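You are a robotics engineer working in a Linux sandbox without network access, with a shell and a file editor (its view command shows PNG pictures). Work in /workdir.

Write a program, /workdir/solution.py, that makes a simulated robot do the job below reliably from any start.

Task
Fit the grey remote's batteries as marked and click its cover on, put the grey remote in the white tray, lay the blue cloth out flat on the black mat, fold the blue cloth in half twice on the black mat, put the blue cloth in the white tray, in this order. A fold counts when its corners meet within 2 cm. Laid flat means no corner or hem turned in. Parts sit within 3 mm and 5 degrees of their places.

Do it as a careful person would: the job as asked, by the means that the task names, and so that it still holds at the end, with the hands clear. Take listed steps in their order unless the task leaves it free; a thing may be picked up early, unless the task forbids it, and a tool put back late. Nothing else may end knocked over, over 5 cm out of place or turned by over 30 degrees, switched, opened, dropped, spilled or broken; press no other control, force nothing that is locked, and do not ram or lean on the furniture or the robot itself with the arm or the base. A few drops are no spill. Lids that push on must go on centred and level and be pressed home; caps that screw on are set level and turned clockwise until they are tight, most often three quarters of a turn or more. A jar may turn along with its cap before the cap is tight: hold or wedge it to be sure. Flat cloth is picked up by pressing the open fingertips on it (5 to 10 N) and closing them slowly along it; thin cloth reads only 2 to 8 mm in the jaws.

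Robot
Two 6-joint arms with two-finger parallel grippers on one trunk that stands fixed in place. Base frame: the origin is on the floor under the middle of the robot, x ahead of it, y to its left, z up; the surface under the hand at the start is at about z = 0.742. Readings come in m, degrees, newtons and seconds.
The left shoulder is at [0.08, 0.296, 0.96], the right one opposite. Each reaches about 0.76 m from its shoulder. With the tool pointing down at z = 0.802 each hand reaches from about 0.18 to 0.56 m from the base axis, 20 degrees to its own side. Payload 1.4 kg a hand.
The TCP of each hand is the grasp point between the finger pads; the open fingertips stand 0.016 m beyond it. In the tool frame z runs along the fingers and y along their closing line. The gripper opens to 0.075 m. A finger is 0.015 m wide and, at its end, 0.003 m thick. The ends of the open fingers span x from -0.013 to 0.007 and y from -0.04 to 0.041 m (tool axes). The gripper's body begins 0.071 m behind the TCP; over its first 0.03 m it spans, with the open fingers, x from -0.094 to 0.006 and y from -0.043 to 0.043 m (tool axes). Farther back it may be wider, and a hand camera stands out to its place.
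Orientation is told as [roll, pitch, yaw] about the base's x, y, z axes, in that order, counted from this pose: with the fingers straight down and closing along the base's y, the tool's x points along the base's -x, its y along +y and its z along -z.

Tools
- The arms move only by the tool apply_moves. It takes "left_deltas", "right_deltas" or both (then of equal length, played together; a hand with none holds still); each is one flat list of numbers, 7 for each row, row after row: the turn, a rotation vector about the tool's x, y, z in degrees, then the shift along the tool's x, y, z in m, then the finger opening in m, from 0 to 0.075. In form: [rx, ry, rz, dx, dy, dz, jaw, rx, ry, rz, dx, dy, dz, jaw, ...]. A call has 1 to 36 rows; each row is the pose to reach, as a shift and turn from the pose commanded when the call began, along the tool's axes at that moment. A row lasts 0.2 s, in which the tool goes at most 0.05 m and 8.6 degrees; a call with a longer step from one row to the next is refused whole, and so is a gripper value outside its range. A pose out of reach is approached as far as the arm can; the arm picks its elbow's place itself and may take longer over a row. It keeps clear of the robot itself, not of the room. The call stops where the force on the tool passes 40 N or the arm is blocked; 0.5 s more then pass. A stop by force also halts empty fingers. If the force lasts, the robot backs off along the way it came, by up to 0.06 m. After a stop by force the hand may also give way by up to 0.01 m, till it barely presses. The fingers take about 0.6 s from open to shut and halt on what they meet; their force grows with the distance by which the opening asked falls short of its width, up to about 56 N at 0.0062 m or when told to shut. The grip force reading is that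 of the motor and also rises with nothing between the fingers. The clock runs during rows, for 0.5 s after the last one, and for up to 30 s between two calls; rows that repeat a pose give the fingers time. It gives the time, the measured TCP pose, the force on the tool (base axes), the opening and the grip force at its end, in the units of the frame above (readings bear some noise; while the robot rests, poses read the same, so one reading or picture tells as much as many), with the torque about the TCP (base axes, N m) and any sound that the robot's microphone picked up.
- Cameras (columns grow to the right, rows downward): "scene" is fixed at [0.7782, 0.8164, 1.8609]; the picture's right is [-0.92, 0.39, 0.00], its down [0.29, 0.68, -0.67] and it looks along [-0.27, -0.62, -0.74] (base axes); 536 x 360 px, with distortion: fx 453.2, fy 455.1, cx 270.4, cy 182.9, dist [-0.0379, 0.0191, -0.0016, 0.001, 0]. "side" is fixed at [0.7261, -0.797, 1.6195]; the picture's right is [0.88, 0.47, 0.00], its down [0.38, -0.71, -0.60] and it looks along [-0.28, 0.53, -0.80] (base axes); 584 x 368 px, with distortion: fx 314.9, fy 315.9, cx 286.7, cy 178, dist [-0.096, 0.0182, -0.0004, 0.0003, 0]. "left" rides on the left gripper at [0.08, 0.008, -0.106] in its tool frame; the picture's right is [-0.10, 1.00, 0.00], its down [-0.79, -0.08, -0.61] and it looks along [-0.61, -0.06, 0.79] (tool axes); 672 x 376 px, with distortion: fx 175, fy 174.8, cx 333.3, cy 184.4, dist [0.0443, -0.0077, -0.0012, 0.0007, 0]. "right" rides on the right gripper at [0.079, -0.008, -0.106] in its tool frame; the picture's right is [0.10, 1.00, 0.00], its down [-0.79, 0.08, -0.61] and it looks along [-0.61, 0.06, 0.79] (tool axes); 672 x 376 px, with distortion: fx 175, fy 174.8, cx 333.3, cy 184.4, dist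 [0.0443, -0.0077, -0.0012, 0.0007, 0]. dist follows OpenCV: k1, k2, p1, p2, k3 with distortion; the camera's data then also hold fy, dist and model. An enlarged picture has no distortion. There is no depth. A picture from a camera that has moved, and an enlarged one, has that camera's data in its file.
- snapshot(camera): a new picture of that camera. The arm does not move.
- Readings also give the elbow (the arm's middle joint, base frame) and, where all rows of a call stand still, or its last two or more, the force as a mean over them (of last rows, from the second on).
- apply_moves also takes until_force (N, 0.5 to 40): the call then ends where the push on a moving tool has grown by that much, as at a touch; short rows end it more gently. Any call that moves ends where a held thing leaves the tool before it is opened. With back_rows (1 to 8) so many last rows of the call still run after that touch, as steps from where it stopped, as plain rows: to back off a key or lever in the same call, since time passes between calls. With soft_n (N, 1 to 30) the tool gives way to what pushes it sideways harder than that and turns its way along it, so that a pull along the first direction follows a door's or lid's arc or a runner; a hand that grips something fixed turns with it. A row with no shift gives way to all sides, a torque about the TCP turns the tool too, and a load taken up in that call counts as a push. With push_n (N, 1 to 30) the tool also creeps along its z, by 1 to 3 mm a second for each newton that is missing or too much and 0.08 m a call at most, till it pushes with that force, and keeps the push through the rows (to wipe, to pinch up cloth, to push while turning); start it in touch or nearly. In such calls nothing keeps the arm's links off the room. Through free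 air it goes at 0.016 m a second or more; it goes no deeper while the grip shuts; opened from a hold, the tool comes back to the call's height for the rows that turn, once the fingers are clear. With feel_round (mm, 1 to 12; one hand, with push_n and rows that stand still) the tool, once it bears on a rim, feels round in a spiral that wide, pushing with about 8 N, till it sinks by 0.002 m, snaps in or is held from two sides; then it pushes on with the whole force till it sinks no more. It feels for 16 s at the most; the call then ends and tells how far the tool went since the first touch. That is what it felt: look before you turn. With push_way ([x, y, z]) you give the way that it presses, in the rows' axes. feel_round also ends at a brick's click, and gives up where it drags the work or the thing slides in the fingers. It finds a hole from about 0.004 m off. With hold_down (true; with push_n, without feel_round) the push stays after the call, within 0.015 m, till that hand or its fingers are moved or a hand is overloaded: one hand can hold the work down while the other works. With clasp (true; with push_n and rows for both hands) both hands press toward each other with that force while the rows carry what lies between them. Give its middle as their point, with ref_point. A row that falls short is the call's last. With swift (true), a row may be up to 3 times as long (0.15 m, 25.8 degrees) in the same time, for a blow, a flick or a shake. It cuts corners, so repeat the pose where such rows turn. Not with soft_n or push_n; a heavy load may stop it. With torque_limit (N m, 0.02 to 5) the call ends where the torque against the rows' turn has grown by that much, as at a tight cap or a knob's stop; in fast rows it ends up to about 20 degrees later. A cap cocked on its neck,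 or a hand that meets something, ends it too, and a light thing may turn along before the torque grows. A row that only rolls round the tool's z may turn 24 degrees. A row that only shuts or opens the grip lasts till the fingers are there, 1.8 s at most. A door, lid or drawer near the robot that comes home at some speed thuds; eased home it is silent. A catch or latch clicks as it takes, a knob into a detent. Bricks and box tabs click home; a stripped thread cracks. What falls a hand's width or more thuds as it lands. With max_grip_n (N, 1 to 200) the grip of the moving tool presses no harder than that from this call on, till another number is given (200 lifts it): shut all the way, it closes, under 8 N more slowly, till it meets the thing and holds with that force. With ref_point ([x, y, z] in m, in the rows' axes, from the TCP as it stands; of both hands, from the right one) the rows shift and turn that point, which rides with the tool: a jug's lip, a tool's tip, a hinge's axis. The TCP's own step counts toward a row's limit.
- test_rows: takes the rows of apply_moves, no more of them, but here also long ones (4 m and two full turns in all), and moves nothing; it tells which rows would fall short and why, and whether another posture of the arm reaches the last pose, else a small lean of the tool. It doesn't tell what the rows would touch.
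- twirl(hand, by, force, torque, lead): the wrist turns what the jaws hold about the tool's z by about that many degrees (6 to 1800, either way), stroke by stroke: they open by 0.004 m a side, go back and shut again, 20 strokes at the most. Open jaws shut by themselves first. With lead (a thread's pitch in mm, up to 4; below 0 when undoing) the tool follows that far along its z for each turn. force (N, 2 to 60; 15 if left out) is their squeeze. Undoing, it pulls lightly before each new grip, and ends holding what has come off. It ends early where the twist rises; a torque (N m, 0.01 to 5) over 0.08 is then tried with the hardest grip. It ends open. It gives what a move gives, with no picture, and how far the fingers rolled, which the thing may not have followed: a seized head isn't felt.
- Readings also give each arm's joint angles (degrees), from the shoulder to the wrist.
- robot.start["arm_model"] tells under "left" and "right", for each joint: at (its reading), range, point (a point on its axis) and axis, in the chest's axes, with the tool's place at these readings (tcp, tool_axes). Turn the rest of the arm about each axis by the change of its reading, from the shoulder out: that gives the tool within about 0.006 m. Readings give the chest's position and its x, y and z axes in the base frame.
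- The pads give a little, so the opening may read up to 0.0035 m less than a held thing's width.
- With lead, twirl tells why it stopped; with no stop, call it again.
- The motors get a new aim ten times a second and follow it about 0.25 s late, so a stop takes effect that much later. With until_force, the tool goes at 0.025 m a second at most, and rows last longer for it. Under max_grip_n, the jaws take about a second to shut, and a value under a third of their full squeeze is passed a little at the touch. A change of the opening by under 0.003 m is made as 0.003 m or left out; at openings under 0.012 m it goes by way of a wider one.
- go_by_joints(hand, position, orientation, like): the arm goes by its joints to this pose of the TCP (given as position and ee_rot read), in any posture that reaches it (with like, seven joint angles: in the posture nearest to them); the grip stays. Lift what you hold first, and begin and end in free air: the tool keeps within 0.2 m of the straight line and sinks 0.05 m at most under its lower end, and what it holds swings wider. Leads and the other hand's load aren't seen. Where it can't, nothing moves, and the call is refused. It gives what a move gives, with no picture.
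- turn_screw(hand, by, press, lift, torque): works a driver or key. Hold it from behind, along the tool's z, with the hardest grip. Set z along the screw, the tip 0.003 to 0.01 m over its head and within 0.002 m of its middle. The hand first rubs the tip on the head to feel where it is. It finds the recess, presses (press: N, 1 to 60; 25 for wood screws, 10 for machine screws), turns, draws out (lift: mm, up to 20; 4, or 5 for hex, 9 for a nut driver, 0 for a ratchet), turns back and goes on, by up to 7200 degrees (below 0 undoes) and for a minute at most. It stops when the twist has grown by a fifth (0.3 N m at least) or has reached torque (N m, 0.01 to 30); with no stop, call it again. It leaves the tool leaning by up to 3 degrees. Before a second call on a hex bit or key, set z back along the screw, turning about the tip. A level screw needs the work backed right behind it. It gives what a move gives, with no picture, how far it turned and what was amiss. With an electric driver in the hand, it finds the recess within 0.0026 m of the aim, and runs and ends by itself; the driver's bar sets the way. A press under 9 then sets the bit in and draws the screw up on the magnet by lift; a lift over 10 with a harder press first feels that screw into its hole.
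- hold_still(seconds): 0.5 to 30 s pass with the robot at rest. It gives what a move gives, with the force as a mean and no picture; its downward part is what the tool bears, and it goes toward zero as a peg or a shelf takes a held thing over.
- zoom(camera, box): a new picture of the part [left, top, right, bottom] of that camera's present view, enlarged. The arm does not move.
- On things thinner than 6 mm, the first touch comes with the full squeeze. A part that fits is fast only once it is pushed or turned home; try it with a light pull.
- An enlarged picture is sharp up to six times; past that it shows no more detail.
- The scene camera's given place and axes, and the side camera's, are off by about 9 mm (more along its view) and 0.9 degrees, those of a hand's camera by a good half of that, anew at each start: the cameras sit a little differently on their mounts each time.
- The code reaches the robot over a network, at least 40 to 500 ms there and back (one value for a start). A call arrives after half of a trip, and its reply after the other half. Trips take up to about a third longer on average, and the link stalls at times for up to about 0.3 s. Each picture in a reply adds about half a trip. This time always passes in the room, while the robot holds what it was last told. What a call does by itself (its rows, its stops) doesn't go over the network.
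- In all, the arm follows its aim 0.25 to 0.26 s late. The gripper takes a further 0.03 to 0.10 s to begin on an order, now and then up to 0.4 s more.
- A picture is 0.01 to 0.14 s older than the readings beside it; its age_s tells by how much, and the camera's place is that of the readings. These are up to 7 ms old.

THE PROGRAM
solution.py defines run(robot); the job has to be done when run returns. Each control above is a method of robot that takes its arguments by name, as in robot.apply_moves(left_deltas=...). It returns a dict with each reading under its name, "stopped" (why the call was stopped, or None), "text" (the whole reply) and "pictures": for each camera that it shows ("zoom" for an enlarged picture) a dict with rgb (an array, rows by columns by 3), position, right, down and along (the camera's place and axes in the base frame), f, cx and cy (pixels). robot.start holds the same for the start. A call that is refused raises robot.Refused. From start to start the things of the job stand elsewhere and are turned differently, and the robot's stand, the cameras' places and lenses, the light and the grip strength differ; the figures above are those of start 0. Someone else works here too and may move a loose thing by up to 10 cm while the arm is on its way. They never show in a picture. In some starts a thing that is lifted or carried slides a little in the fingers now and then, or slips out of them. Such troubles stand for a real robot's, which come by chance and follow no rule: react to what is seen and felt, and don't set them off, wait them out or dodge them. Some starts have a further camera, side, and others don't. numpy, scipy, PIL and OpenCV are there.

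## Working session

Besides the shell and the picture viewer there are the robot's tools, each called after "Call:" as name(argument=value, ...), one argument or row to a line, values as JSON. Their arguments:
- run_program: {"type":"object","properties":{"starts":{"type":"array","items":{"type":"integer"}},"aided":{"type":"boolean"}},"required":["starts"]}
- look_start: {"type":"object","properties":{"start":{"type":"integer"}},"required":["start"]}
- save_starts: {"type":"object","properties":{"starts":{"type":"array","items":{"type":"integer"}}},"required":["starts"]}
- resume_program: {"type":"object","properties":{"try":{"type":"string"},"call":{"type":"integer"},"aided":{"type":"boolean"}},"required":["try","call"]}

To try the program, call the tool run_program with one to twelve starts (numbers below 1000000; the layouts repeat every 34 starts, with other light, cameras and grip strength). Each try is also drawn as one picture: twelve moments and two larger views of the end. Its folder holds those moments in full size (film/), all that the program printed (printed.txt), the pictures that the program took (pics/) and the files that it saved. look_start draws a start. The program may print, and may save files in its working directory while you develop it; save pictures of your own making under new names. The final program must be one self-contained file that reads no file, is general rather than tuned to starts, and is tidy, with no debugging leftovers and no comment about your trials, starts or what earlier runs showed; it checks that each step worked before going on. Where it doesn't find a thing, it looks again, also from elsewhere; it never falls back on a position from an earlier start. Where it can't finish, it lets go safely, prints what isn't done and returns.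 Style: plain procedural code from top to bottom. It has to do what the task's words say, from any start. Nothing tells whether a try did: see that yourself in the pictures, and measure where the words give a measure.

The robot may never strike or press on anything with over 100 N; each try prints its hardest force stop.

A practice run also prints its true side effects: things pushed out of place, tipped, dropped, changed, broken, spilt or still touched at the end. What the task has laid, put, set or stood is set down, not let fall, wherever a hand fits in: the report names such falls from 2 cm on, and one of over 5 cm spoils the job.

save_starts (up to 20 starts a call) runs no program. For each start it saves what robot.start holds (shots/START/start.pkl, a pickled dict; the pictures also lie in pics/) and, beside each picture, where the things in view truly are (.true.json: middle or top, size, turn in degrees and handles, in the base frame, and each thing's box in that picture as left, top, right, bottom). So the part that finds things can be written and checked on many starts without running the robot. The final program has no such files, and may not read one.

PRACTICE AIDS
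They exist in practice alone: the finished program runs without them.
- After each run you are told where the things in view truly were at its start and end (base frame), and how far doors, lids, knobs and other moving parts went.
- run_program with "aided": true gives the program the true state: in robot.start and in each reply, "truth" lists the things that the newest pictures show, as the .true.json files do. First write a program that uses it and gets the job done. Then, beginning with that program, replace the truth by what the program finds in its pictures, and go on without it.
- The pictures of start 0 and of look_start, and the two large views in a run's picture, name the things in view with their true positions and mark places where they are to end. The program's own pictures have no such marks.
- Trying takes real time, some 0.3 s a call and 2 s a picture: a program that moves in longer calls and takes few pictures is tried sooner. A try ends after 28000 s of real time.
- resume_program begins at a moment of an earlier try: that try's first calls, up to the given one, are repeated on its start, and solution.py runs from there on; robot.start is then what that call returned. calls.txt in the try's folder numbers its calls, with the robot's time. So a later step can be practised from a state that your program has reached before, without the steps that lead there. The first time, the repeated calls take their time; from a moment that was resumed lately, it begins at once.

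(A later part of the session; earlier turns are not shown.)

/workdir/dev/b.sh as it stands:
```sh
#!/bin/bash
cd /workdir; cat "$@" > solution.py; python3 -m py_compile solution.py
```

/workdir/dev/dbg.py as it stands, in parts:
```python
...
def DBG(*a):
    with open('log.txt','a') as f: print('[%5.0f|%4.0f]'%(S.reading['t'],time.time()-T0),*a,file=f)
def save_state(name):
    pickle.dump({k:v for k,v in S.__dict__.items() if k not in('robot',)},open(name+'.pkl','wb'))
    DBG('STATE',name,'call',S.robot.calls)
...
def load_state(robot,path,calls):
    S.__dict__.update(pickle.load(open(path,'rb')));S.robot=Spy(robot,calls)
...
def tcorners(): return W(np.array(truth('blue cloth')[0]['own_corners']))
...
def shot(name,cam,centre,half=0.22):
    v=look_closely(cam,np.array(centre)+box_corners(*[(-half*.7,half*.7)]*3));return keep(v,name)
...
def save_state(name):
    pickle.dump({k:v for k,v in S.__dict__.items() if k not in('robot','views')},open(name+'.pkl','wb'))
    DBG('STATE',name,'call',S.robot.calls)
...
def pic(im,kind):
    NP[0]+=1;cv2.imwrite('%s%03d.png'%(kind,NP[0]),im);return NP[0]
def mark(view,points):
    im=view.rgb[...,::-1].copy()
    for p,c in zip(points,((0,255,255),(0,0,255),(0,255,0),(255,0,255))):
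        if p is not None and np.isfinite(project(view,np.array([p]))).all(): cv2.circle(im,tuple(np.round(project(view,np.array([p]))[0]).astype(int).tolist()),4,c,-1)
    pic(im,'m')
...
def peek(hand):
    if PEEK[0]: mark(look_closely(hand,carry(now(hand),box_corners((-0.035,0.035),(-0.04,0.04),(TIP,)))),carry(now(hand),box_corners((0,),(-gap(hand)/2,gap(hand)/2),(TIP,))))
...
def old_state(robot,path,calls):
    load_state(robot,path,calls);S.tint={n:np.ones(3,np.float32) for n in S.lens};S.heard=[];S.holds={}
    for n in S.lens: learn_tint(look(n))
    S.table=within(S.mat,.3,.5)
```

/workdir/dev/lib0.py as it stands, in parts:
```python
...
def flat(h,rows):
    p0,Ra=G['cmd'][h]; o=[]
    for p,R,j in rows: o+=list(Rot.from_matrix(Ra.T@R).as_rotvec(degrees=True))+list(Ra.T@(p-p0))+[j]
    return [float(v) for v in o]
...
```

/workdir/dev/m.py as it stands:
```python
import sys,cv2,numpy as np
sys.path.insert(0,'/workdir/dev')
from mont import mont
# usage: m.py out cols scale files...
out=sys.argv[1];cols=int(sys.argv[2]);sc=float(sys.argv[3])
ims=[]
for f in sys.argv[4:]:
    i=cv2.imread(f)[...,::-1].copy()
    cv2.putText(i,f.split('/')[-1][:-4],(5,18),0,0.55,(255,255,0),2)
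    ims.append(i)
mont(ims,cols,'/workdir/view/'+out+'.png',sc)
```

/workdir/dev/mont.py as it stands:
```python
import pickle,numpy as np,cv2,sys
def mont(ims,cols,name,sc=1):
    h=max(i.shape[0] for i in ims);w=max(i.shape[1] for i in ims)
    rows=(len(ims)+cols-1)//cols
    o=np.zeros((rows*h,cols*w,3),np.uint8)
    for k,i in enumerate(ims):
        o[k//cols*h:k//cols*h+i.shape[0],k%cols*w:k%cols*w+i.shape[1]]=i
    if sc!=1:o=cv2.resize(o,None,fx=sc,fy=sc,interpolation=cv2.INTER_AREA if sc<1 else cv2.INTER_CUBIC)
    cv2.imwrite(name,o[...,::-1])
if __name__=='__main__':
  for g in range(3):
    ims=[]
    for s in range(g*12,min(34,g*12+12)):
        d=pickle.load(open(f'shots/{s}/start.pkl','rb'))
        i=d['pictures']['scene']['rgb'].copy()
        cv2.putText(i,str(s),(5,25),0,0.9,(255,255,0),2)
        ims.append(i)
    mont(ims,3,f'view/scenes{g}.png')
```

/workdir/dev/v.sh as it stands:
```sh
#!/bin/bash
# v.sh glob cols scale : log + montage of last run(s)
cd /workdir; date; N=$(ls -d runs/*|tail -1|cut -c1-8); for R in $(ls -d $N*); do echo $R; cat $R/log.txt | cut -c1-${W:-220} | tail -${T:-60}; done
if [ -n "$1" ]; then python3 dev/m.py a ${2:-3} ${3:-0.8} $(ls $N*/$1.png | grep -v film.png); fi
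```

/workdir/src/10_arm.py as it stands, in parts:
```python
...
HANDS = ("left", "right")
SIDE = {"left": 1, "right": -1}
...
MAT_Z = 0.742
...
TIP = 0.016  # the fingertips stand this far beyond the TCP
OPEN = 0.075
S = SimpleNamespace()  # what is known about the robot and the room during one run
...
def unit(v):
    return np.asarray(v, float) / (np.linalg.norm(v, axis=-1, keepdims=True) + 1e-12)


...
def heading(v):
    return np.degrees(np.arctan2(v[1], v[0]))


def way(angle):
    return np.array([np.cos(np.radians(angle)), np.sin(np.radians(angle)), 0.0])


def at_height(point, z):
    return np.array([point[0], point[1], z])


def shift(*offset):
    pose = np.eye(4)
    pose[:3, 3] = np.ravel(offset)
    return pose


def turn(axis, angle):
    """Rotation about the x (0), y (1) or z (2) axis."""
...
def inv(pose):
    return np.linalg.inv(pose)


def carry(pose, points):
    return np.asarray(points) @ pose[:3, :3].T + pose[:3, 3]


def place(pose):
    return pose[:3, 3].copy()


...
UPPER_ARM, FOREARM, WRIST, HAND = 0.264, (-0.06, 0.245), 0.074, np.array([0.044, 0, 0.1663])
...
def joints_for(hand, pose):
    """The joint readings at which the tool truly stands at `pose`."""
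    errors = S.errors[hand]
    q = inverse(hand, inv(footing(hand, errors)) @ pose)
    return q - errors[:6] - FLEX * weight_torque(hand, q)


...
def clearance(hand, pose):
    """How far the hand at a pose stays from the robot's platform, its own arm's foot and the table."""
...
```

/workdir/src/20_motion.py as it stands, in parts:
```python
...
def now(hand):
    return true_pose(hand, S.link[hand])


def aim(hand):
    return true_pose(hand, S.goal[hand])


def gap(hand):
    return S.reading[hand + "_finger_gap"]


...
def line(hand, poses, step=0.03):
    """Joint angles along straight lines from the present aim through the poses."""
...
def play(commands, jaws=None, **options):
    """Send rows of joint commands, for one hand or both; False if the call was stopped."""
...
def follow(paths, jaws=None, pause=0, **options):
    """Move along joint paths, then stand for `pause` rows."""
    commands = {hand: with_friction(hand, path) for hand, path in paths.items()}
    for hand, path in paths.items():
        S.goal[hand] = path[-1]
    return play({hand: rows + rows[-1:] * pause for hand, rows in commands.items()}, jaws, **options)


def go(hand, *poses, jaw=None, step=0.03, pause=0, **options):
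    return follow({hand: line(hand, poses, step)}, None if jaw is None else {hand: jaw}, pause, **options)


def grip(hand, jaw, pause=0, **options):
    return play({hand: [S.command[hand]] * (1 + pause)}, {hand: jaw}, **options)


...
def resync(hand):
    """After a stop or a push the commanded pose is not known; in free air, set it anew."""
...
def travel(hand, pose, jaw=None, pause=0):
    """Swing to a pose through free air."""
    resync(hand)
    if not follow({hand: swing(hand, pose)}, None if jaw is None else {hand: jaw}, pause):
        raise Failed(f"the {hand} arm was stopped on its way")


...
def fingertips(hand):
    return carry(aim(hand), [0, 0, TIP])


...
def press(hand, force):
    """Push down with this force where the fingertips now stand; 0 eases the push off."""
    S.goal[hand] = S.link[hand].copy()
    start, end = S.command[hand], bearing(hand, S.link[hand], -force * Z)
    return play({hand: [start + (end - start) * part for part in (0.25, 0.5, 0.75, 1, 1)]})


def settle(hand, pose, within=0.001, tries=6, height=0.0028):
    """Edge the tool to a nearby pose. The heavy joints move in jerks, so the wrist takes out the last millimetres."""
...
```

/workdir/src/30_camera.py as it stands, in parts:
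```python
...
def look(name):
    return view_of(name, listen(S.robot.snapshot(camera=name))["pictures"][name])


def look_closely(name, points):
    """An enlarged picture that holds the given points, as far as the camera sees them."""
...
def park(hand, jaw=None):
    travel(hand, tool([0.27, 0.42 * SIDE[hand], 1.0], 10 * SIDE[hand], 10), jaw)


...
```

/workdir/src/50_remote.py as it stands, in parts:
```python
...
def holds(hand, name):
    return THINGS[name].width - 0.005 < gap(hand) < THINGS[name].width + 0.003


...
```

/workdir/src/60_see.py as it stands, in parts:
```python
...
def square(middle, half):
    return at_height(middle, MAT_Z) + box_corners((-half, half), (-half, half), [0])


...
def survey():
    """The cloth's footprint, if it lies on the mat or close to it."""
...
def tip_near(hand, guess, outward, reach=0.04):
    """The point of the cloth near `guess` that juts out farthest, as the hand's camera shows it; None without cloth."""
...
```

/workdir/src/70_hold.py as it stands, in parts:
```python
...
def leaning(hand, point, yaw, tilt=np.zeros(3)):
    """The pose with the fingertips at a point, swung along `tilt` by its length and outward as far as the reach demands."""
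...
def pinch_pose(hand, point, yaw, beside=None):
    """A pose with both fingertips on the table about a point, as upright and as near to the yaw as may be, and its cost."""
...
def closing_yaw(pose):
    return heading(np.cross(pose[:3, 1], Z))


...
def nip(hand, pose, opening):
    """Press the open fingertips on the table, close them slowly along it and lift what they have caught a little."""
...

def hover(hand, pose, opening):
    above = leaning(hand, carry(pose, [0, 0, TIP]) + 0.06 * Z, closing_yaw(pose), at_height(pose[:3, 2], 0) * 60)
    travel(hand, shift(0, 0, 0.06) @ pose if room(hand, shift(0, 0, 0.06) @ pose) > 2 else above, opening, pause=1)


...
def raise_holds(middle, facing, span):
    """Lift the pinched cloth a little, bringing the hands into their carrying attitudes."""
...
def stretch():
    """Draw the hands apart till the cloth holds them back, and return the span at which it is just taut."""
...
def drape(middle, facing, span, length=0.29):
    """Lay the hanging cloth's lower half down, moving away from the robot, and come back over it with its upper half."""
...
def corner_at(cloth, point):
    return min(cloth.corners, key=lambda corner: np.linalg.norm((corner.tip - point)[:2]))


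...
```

View /workdir/view/a.png

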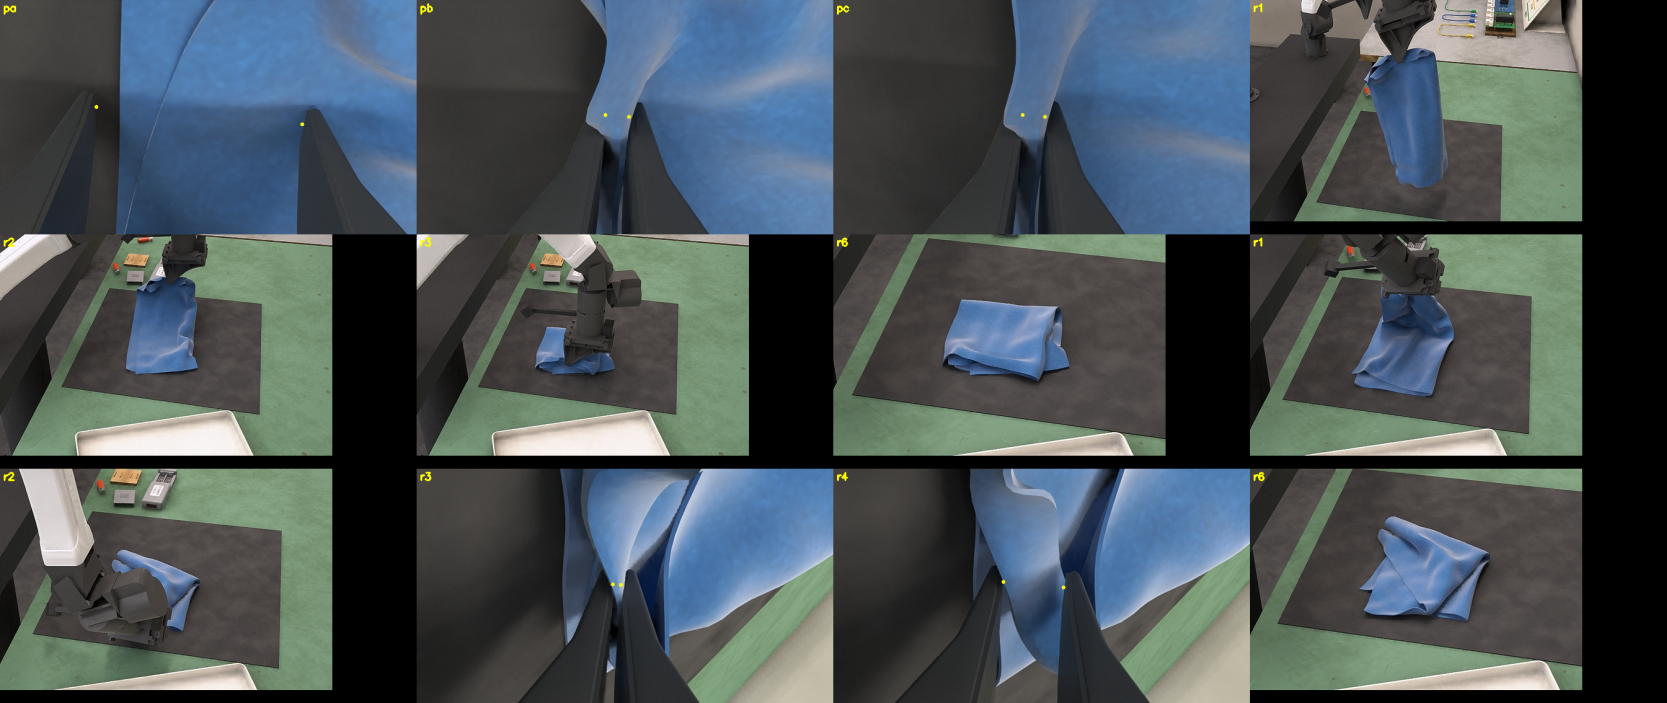

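```bash
cd /workdir
python3 - <<'E'
p='src/70_hold.py';s=open(p).read()
a=s.index('def nip');b=s.index('def hover')
s=s[:a]+'''def nip(hand, pose, opening, pinning=np.zeros(3)):
    """Press the open fingertips on the table, close them slowly along it and lift what they have caught a little.

    The finger on the side `pinning` stays where it is, so that it doesn't drag the top layer over the others."""
    go(hand, shift(0, 0, 0.012) @ pose, jaw=opening, step=0.012, pause=1)
    settle(hand, shift(0, 0, 0.012) @ pose, 0.002, 2, 0.004)
    go(hand, shift(0, 0, -0.003) @ pose, step=0.005, pause=1); peek(hand)
    press(hand, 8)
    lead = S.command[hand] - joints_for(hand, pose)
    for _ in range(3):
        jaws = [*np.arange(gap(hand) - 0.005, 0.008, -0.005), 0]
        rows = [joints_for(hand, shift(pinning * (opening - jaw) / 2) @ pose) + lead for jaw in jaws]
        if play({hand: rows}, {hand: jaws}, max_grip_n=200):
            break
    grip(hand, 0, max_grip_n=45); DBG('   closed at', np.round((place(now(hand)) - place(pose)) * 1000, 1), 'wanted', np.round(pinning * opening * 500, 1))
    press(hand, 0)
    go(hand, shift(0.012 * Z + pinning * opening / 2) @ pose, step=0.006)
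    resync(hand); peek(hand); DBG('  nip', hand, opening, 'gap', gap(hand))
    return gap(hand) > 0.0008


'''+s[b:]
open(p,'w').write(s)
E
cat > dev/e7.py <<'E'
def scene(c,h=.16): pic(shot('x','scene',c,h).rgb[...,::-1],'m')
def rel(tag,o,f):
    look('scene');p=tcorners();F=shift(o)@turn(2,f)
    DBG(tag,np.round(carry(inv(F),p)*1000).astype(int).tolist(),'tips',np.round(carry(inv(F),carry(now('right'),[0,0,TIP]))*1000),'d',sorted(round(np.linalg.norm(p[i]-p[j])*1000) for i in range(4) for j in range(i)))
@guard
def run(robot):
    n=int(os.getcwd().split('/')[-1][:3]);d,opening,roll={0:(.04,.05,52),1:(.07,.05,52)}[n%2]
    load_state(robot,'/workdir/runs/059_start1/half.pkl',271)
    c=survey();h='right'
    a=corner_at(c,np.array([.305,.058,0])).tip;b=corner_at(c,np.array([.452,-.207,0])).tip;e=corner_at(c,a+.155*way(35)).tip
    go_=unit(b-a);f=heading(go_)+90;o=at_height(b,MAT_Z);rel('half',o,f)
    park('left')
    p=at_height(a+d*unit(e-a)+(opening/2-.009)*go_,MAT_Z)
    pose,_=pinch_pose(h,p,f)
    hover(h,pose,opening);nip(h,pose,opening,go_);rel('nipped',o,f)
    start=fingertips(h);L=np.linalg.norm(b-a);end=at_height(start+(L-2*(opening-.009)+.008)*go_,MAT_Z+.014)
    def st(k):
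        pt=start+(end-start)*k+Z*.085*np.sin(np.pi*k)
        return leaning(h,pt,f,-go_*np.interp(k,(0,.25,.8),(0,-10,roll)))
    go(h,*[st(k) for k in np.linspace(0,.5,8)[1:]],step=.015);scene(start+.1*go_);rel('top',o,f)
    go(h,*[st(k) for k in np.linspace(.5,1,8)[1:]],step=.015,pause=1);scene(start+.17*go_);rel('down',o,f);peek(h)
    grip(h,.02,2);rel('open',o,f);peek(h)
    go(h,aim(h)@shift(0,0,-.06),step=.012);rel('off',o,f)
    mark(look_closely(h,square(b,.05)),[b])
    c=survey();scene(c.middle,.12);save_state('quarter')
E
dev/b.sh src/[1-7]*.py dev/dbg.py dev/e7.py
```

```text
(no output)
```

Call:
resume_program(
  try="059_start1",
  call=271,
  aided=true,
)

```text
start 1: the program ran to its end; ended at 419 s after 28 calls; force stops 0; side effects: hb cloth is still touched; picture: runs/064_start1/film.png
truly, at the start (base frame, m): grey remote middle [0.362, 0.299, 0.751], turned -94.0 degrees; red battery middle [0.269, 0.489, 0.747], turned 28.0 degrees; red battery middle [0.223, 0.281, 0.747], turned -67.0 degrees; battery cover middle [0.288, 0.243, 0.746], turned -81.0 degrees; white tray top [0.485, -0.418, 0.744], turned -67.0 degrees; blue cloth middle [0.549, 0.351, 0.757], its own corners [[0.447, 0.368, 0.741], [0.49, 0.269, 0.741], [0.627, 0.377, 0.741], [0.498, 0.445, 0.747]], 30% lying open; black mat top [0.436, -0.03, 0.742], turned -90.0 degrees; battery rest middle [0.269, 0.35, 0.745], turned -90.0 degrees
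truly, at the end (base frame, m): grey remote middle [0.362, 0.299, 0.751], turned -94.0 degrees; red battery middle [0.269, 0.489, 0.747], turned 28.0 degrees; red battery middle [0.223, 0.281, 0.747], turned -67.0 degrees; battery cover middle [0.288, 0.243, 0.746], turned -81.0 degrees; white tray top [0.485, -0.418, 0.744], turned -67.0 degrees; blue cloth middle [0.476, -0.091, 0.749], its own corners [[0.446, -0.182, 0.762], [0.458, -0.176, 0.765], [0.456, -0.193, 0.749], [0.443, -0.186, 0.743]], 26% lying open; black mat top [0.436, -0.03, 0.742], turned -90.0 degrees; white tray middle [0.485, -0.418, 0.752], turned -67.0 degrees; battery rest middle [0.269, 0.35, 0.745], turned -90.0 degrees
```

```bash
cd /workdir; W=230 dev/v.sh 'm0*' 4 0.6
```

```text
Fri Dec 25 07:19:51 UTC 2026
runs/064_start1
[  388|   5] SURVEY 1 area 0.47 [(0, 93, 4), (1, 92, 2), (2, 88, 2), (3, 97, 2)]
[  388|   6] half [[0, 307, 15], [-3, 309, 10], [-2, -2, 7], [-7, 11, 2]] tips [-180.   46.  288.] d [6, 14, 296, 298, 309, 311]
[  402|  32]    closed at [  6.6 -13.8   1.5] wanted [ 12.5 -21.7   0. ]
[  405|  40]   nip right 0.05 gap 0.0032
[  405|  41] nipped [[-8, 255, 39], [8, 255, 42], [-2, -2, 7], [-7, 11, 2]] tips [ 38. 268.  14.] d [14, 16, 247, 247, 259, 259]
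[  409|  53] top [[-4, 128, 118], [13, 125, 121], [-2, -2, 7], [-7, 11, 2]] tips [ 43. 145.  99.] d [14, 17, 164, 166, 170, 171]
[  412|  67] down [[-2, 9, 18], [9, 6, 21], [-2, -2, 7], [-10, 11, 1]] tips [40. 35. 14.] d [12, 15, 16, 19, 19, 28]
[  419|  83] open [[-6, 13, 20], [8, 12, 23], [-2, -2, 7], [-10, 11, 1]] tips [40. 35. 15.] d [14, 16, 20, 20, 23, 28]
[  419|  84] Traceback (most recent call last):
  File "solution.py", line 1832, in run
    try: f(robot)
         ~^^^^^^^
  File "solution.py", line 1922, in run
    go(h,aim(h)@shift(0,0,-.06),step=.012);rel('off',o,f)
    ~~^^^^^^^^^^^^^^^^^^^^^^^^^^^^^^^^^^^^
  File "solution.py", line 359, in go
    return follow({hand: line(hand, poses, step)}, None if jaw is None else {hand: jaw}, pause, **options)
                         ~~~~^^^^^^^^^^^^^^^^^^^
  File "solution.py", line 297, in line
    return track(hand, path)
  File "solution.py", line 302, in track
    raise Failed(f"the {hand} hand cannot reach {np.round(place(poses[-1]), 3)}")
<run_path>.Failed: the right hand cannot reach [ 0.494 -0.214  0.804]
```

View /workdir/view/a.png

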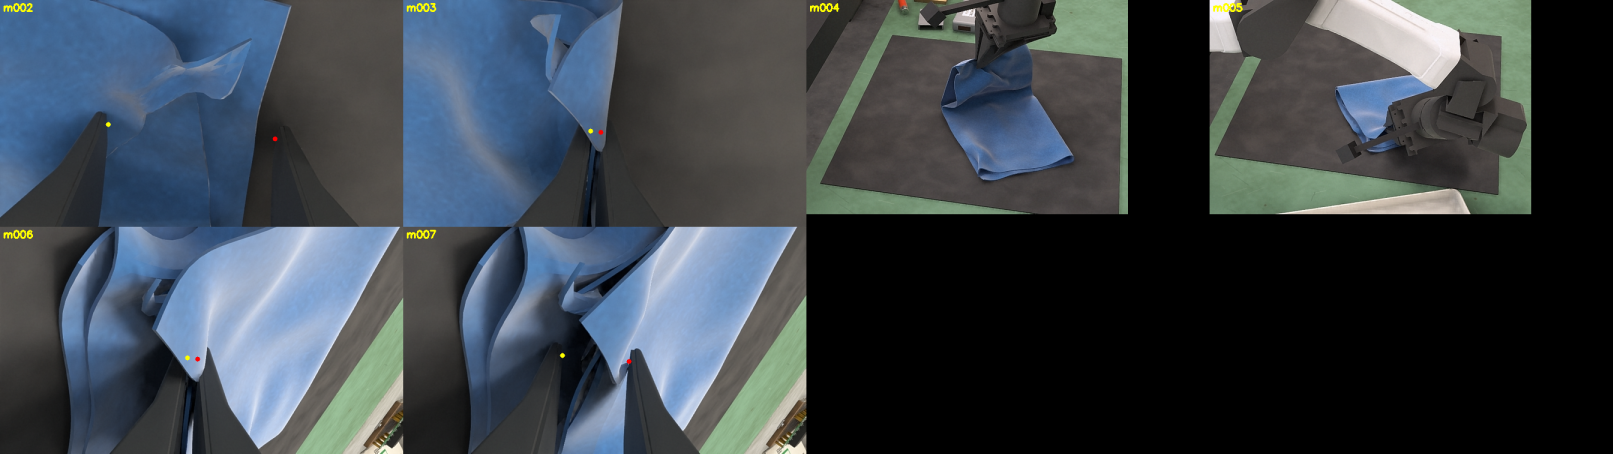

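```bash
cd /workdir; python3 - <<'E'
p='dev/e7.py';s=open(p).read()
s=s.replace("go(h,aim(h)@shift(0,0,-.06),step=.012);rel('off',o,f)","go(h,leaning(h,end+.025*go_+.02*Z,f,-go_*roll),leaning(h,end+.035*go_+.06*Z,f,-go_*30),step=.012);rel('off',o,f);travel(h,leaning(h,b+.05*Z,f),OPEN,2)")
s=s.replace("grip(h,.02,2)","grip(h,.016,1)").replace("{0:(.04,.05,52),1:(.07,.05,52)}[n%2]","{1:(.04,.05,52),0:(.025,.04,52)}[n%2]")
s=s.replace("scene(start+.1*go_);","").replace("scene(start+.17*go_);","").replace("rel('open',o,f);peek(h)","rel('open',o,f)")
open(p,'w').write(s)
E
dev/b.sh src/[1-7]*.py dev/dbg.py dev/e7.py
```

```text
(no output)
```

Call:
resume_program(
  try="059_start1",
  call=271,
  aided=true,
)

```text
start 1: the program ran to its end; ended at 427 s after 36 calls; force stops 0; side effects: none; picture: runs/065_start1/film.png
truly, at the start (base frame, m): grey remote middle [0.362, 0.299, 0.751], turned -94.0 degrees; red battery middle [0.269, 0.489, 0.747], turned 28.0 degrees; red battery middle [0.223, 0.281, 0.747], turned -67.0 degrees; battery cover middle [0.288, 0.243, 0.746], turned -81.0 degrees; white tray top [0.485, -0.418, 0.744], turned -67.0 degrees; blue cloth middle [0.549, 0.351, 0.757], its own corners [[0.447, 0.368, 0.741], [0.49, 0.269, 0.741], [0.627, 0.377, 0.741], [0.498, 0.445, 0.747]], 30% lying open; black mat top [0.436, -0.03, 0.742], turned -90.0 degrees; battery rest middle [0.269, 0.35, 0.745], turned -90.0 degrees
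truly, at the end (base frame, m): grey remote middle [0.362, 0.299, 0.751], turned -94.0 degrees; red battery middle [0.269, 0.489, 0.747], turned 28.0 degrees; red battery middle [0.223, 0.281, 0.747], turned -67.0 degrees; battery cover middle [0.288, 0.243, 0.746], turned -81.0 degrees; white tray top [0.485, -0.418, 0.744], turned -67.0 degrees; blue cloth middle [0.476, -0.091, 0.749], its own corners [[0.444, -0.181, 0.762], [0.452, -0.181, 0.761], [0.456, -0.193, 0.749], [0.444, -0.186, 0.743]], 25% lying open; black mat top [0.436, -0.03, 0.742], turned -90.0 degrees; battery rest middle [0.269, 0.35, 0.745], turned -90.0 degrees; white tray middle [0.485, -0.418, 0.752], turned -67.0 degrees
```

Call:
resume_program(
  try="059_start1",
  call=271,
  aided=true,
)

```text
start 1: the program ran to its end; ended at 422 s after 36 calls; force stops 0; side effects: none; picture: runs/066_start1/film.png
truly, at the start (base frame, m): grey remote middle [0.362, 0.299, 0.751], turned -94.0 degrees; red battery middle [0.269, 0.489, 0.747], turned 28.0 degrees; red battery middle [0.223, 0.281, 0.747], turned -67.0 degrees; battery cover middle [0.288, 0.243, 0.746], turned -81.0 degrees; white tray top [0.485, -0.418, 0.744], turned -67.0 degrees; blue cloth middle [0.549, 0.351, 0.757], its own corners [[0.447, 0.368, 0.741], [0.49, 0.269, 0.741], [0.627, 0.377, 0.741], [0.498, 0.445, 0.747]], 30% lying open; black mat top [0.436, -0.03, 0.742], turned -90.0 degrees; battery rest middle [0.269, 0.35, 0.745], turned -90.0 degrees
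truly, at the end (base frame, m): grey remote middle [0.362, 0.299, 0.751], turned -94.0 degrees; red battery middle [0.269, 0.489, 0.747], turned 28.0 degrees; red battery middle [0.223, 0.281, 0.747], turned -67.0 degrees; battery cover middle [0.288, 0.243, 0.746], turned -81.0 degrees; white tray top [0.485, -0.418, 0.744], turned -67.0 degrees; blue cloth middle [0.475, -0.09, 0.749], its own corners [[0.458, -0.185, 0.757], [0.451, -0.182, 0.756], [0.456, -0.193, 0.749], [0.449, -0.196, 0.743]], 26% lying open; black mat top [0.436, -0.03, 0.742], turned -90.0 degrees; battery rest middle [0.269, 0.35, 0.745], turned -90.0 degrees; white tray middle [0.485, -0.418, 0.752], turned -67.0 degrees
```

```bash
cd /workdir; for r in 065 066; do cut -c1-200 runs/${r}_start1/log.txt | tail -9; done; python3 dev/m.py a 5 0.5 runs/06[56]_start1/m0*.png
```

```text
[  402|  35]    closed at [  6.5 -14.5   1.6] wanted [ 12.5 -21.7   0. ]
[  405|  44]   nip right 0.05 gap 0.0032
[  405|  45] nipped [[-3, 256, 43], [12, 255, 45], [-2, -2, 7], [-7, 11, 2]] tips [ 42. 267.  17.] d [14, 15, 248, 248, 260, 260]
[  408|  58] top [[-3, 127, 119], [11, 126, 121], [-2, -2, 7], [-7, 11, 2]] tips [ 41. 145.  98.] d [14, 14, 165, 166, 171, 171]
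[  412|  71] down [[0, 9, 20], [6, 9, 26], [-2, -2, 7], [-9, 10, 1]] tips [39. 35. 13.] d [9, 15, 17, 21, 24, 29]
[  418|  87] open [[-5, 12, 23], [7, 13, 27], [-2, -2, 7], [-9, 10, 1]] tips [39. 36. 13.] d [12, 15, 21, 23, 26, 31]
[  420|  93] off [[-7, 15, 20], [0, 11, 19], [-2, -2, 7], [-9, 10, 1]] tips [44.  3. 78.] d [8, 15, 17, 20, 20, 21]
[  426| 102] SURVEY 6 area 0.24 [(0, 93, 1), (1, 82, 3), (2, 96, 4), (3, 92, 5)]
[  426| 103] STATE quarter call 307
[  402|  31]    closed at [10.  -8.1  2.9] wanted [ 10.  -17.3   0. ]
[  405|  39]   nip right 0.04 gap 0.0025
[  405|  40] nipped [[9, 276, 33], [14, 278, 32], [-2, -2, 7], [-7, 11, 2]] tips [ 27. 278.  14.] d [6, 14, 267, 269, 279, 281]
[  408|  52] top [[10, 138, 117], [15, 139, 117], [-2, -2, 7], [-7, 11, 2]] tips [ 27. 145.  99.] d [4, 14, 172, 173, 178, 179]
[  412|  66] down [[6, 12, 23], [10, 12, 24], [-2, -2, 7], [-9, 0, 1]] tips [25. 26. 14.] d [5, 9, 23, 25, 29, 32]
[  414|  73] open [[3, 7, 20], [0, 11, 18], [-2, -2, 7], [-9, 0, 1]] tips [24. 26. 14.] d [6, 9, 16, 17, 22, 24]
[  416|  78] off [[3, 4, 15], [-1, 10, 14], [-2, -2, 7], [-10, -1, 1]] tips [29. -9. 78.] d [8, 10, 11, 14, 19, 20]
[  422|  87] SURVEY 6 area 0.24 [(0, 92, 1), (1, 83, 4), (2, 93, 3), (3, 103, 1)]
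[  422|  88] STATE quarter call 307
```

View /workdir/view/a.png

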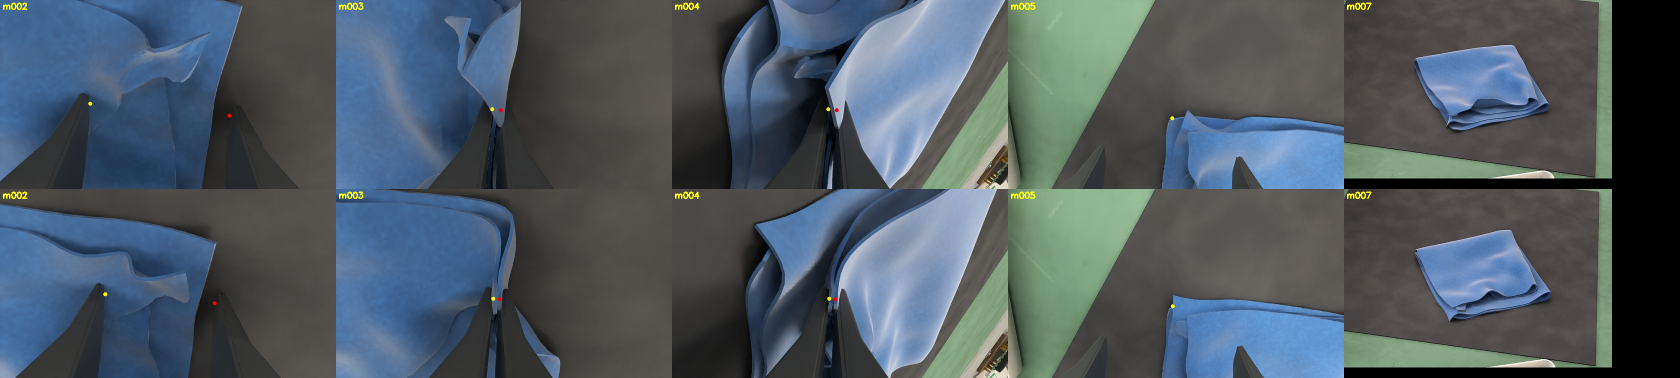

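```bash
cd /workdir
cat > dev/e7.py <<'E'
def scene(c,h=.16): pic(shot('x','scene',c,h).rgb[...,::-1],'m')
def rel(tag,o,f):
    look('scene');p=tcorners();F=shift(o)@turn(2,f)
    DBG(tag,np.round(carry(inv(F),p)*1000).astype(int).tolist(),'tips',[np.round(carry(inv(F),carry(now(h),[0,0,TIP]))*1000).tolist() for h in HANDS],'d',sorted(round(np.linalg.norm(p[i]-p[j])*1000) for i in range(4) for j in range(i)))
@guard
def run(robot):
    old_state(robot,'/workdir/runs/020_start1/flat.pkl',210)
    c=survey();m=at_height(place(S.mat),MAT_Z);rel('flat',m,0)
    cs={h:corner_at(c,m+[-.15,.15*SIDE[h],0]) for h in HANDS}
    ac=unit(cs['left'].tip-cs['right'].tip);f=heading(ac)-90;d,op=.022,.04
    for h in HANDS:
        def P(): return pinch_pose(h,at_height(cs[h].tip-SIDE[h]*d*ac+(op/2-.009)*way(f),MAT_Z),f-90*SIDE[h])[0]
        hover(h,P(),op);cs[h].tip=tip_near(h,cs[h].tip,-cs[h].inward);DBG(closing_yaw(P()),f)
        nip(h,P(),op,way(f));S.holds[h]=-90*SIDE[h]
    rel('nipped',m,0)
    l,r=(fingertips(h) for h in HANDS);raise_holds((l+r)/2,f,np.linalg.norm(l-r)-.01)
    mid=m+[.01,0,0];facing=0
    lead((at_height(mid-.15*way(facing),MAT_Z+.32),facing,S.station[4]))
    span=stretch();rel('hung',m,0);scene(S.station[:3]-.15*Z,.25)
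    drape(mid,facing,span);rel('draped',m,0)
    spots={}
    for h in HANDS:
        spots[h]=tip_near(h,at_height(mid-.1*X+SIDE[h]*.15*Y,MAT_Z+.002),way(SIDE[h]*135),.06)
    mid=(spots['left']+spots['right'])/2;facing=heading(spots['left']-spots['right'])-90;mid=mid+.02*way(facing)
    def rolled(z,roll,back=0): 
        return {h:leaning(h,at_height(mid-back*way(facing)+SIDE[h]*span/2*way(facing+90),MAT_Z+z),facing-90*SIDE[h],roll*way(facing)) for h in HANDS}
    roll=next(r for r in range(50,-1,-5) if all(clearance(h,p)>.006 for h,p in rolled(.012,r,.015).items()));DBG('roll',roll)
    follow({h:line(h,[rolled(.03,roll)[h],rolled(.008,roll)[h]],.012) for h in HANDS},pause=1);rel('placed',m,0)
    for h in HANDS: peek(h)
    play({h:[S.command[h]]*2 for h in HANDS},{h:.016 for h in HANDS});S.holds={}
    follow({h:line(h,[rolled(.02,roll,.012)[h],rolled(.06,roll/2,.015)[h]],.012) for h in HANDS});rel('off',m,0)
    for h in HANDS: peek(h)
    c=survey();scene(c.middle,.2);save_state('half')
E
dev/b.sh src/[1-7]*.py dev/dbg.py dev/e7.py
```

```text
(no output)
```

Call:
resume_program(
  try="020_start1",
  call=210,
  aided=true,
)

```text
start 1: the program ran to its end; ended at 376 s after 63 calls; force stops 0; side effects: none; picture: runs/067_start1/film.png
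truly, at the start (base frame, m): grey remote middle [0.362, 0.299, 0.751], turned -94.0 degrees; red battery middle [0.269, 0.489, 0.747], turned 28.0 degrees; red battery middle [0.223, 0.281, 0.747], turned -67.0 degrees; battery cover middle [0.288, 0.243, 0.746], turned -81.0 degrees; white tray top [0.485, -0.418, 0.744], turned -67.0 degrees; blue cloth middle [0.549, 0.351, 0.757], its own corners [[0.447, 0.368, 0.741], [0.49, 0.269, 0.741], [0.627, 0.377, 0.741], [0.498, 0.445, 0.747]], 30% lying open; black mat top [0.436, -0.03, 0.742], turned -90.0 degrees; battery rest middle [0.269, 0.35, 0.745], turned -90.0 degrees
truly, at the end (base frame, m): grey remote middle [0.362, 0.299, 0.751], turned -94.0 degrees; red battery middle [0.269, 0.489, 0.747], turned 28.0 degrees; red battery middle [0.223, 0.281, 0.747], turned -67.0 degrees; battery cover middle [0.288, 0.243, 0.746], turned -81.0 degrees; white tray top [0.485, -0.418, 0.744], turned -67.0 degrees; blue cloth middle [0.402, -0.033, 0.746], its own corners [[0.323, 0.119, 0.743], [0.337, 0.124, 0.749], [0.332, -0.185, 0.749], [0.332, -0.179, 0.748]], 49% lying open; black mat top [0.436, -0.03, 0.742], turned -90.0 degrees; battery rest middle [0.269, 0.35, 0.745], turned -90.0 degrees; white tray middle [0.485, -0.418, 0.752], turned -67.0 degrees
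```

```bash
cd /workdir; W=230 dev/v.sh 'm0*' 5 0.5
```

```text
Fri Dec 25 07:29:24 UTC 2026
runs/067_start1
[  318|   8] SURVEY 1 area 0.97 [(0, 59, 3), (1, 88, 1), (2, 95, 1), (3, 89, 2)]
[  318|   9] flat [[-145, 173, 2], [159, 145, 2], [137, -147, 5], [-162, -144, 7]] tips [[-157.0, 211.0, 286.0], [-158.0, -210.0, 287.0]] d [293, 299, 305, 317, 426, 432]
[  321|  12] -92.45395907637041 -2.4539590763703956
[  330|  25]    closed at [14.9 -0.6 -0.5] wanted [20.  -0.9  0. ]
[  333|  31]   nip left 0.04 gap 0.0025
[  335|  38] 87.5460409236296 -2.4539590763703956
[  344|  58]    closed at [ 8.5 -1.9  0.8] wanted [20.  -0.9  0. ]
[  346|  66]   nip right 0.04 gap 0.002
[  346|  67] nipped [[-113, 162, 14], [159, 145, 2], [137, -147, 4], [-132, -127, 14]] tips [[-112.0, 144.0, 15.0], [-129.0, -112.0, 14.0]] d [270, 273, 289, 293, 397, 398]
[  351|  82]    span 0.253 0.252
[  352|  85]    span 0.271 0.267
[  353|  88]    span 0.289 0.271
[  353|  89] hung [[-138, 150, 319], [-125, 156, 41], [-137, -147, 29], [-137, -148, 319]] tips [[-139.0, 136.0, 324.0], [-138.0, -136.0, 322.0]] d [278, 290, 298, 303, 412, 415]
[  363| 121] draped [[-24, 149, 60], [-98, 153, 6], [-103, -155, 13], [-24, -147, 60]] tips [[-22.0, 131.0, 61.0], [-23.0, -132.0, 62.0]] d [92, 92, 296, 308, 314, 317]
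[  363| 123] roll 40
[  366| 135] placed [[-81, 149, 5], [-98, 153, 6], [-104, -154, 11], [-89, -149, 6]] tips [[-81.0, 130.0, 5.0], [-88.0, -133.0, 5.0]] d [17, 17, 298, 302, 304, 307]
[  369| 151] off [[-112, 150, 1], [-98, 154, 7], [-105, -155, 7], [-105, -149, 6]] tips [[-85.0, 127.0, 66.0], [-91.0, -128.0, 66.0]] d [6, 16, 298, 303, 304, 309]
[  375| 163] SURVEY 15 area 0.49 [(0, 90, 3), (1, 90, 3), (2, 148, 7), (3, 93, 3), (4, 99, 4)]
[  375| 164] STATE half call 273
```

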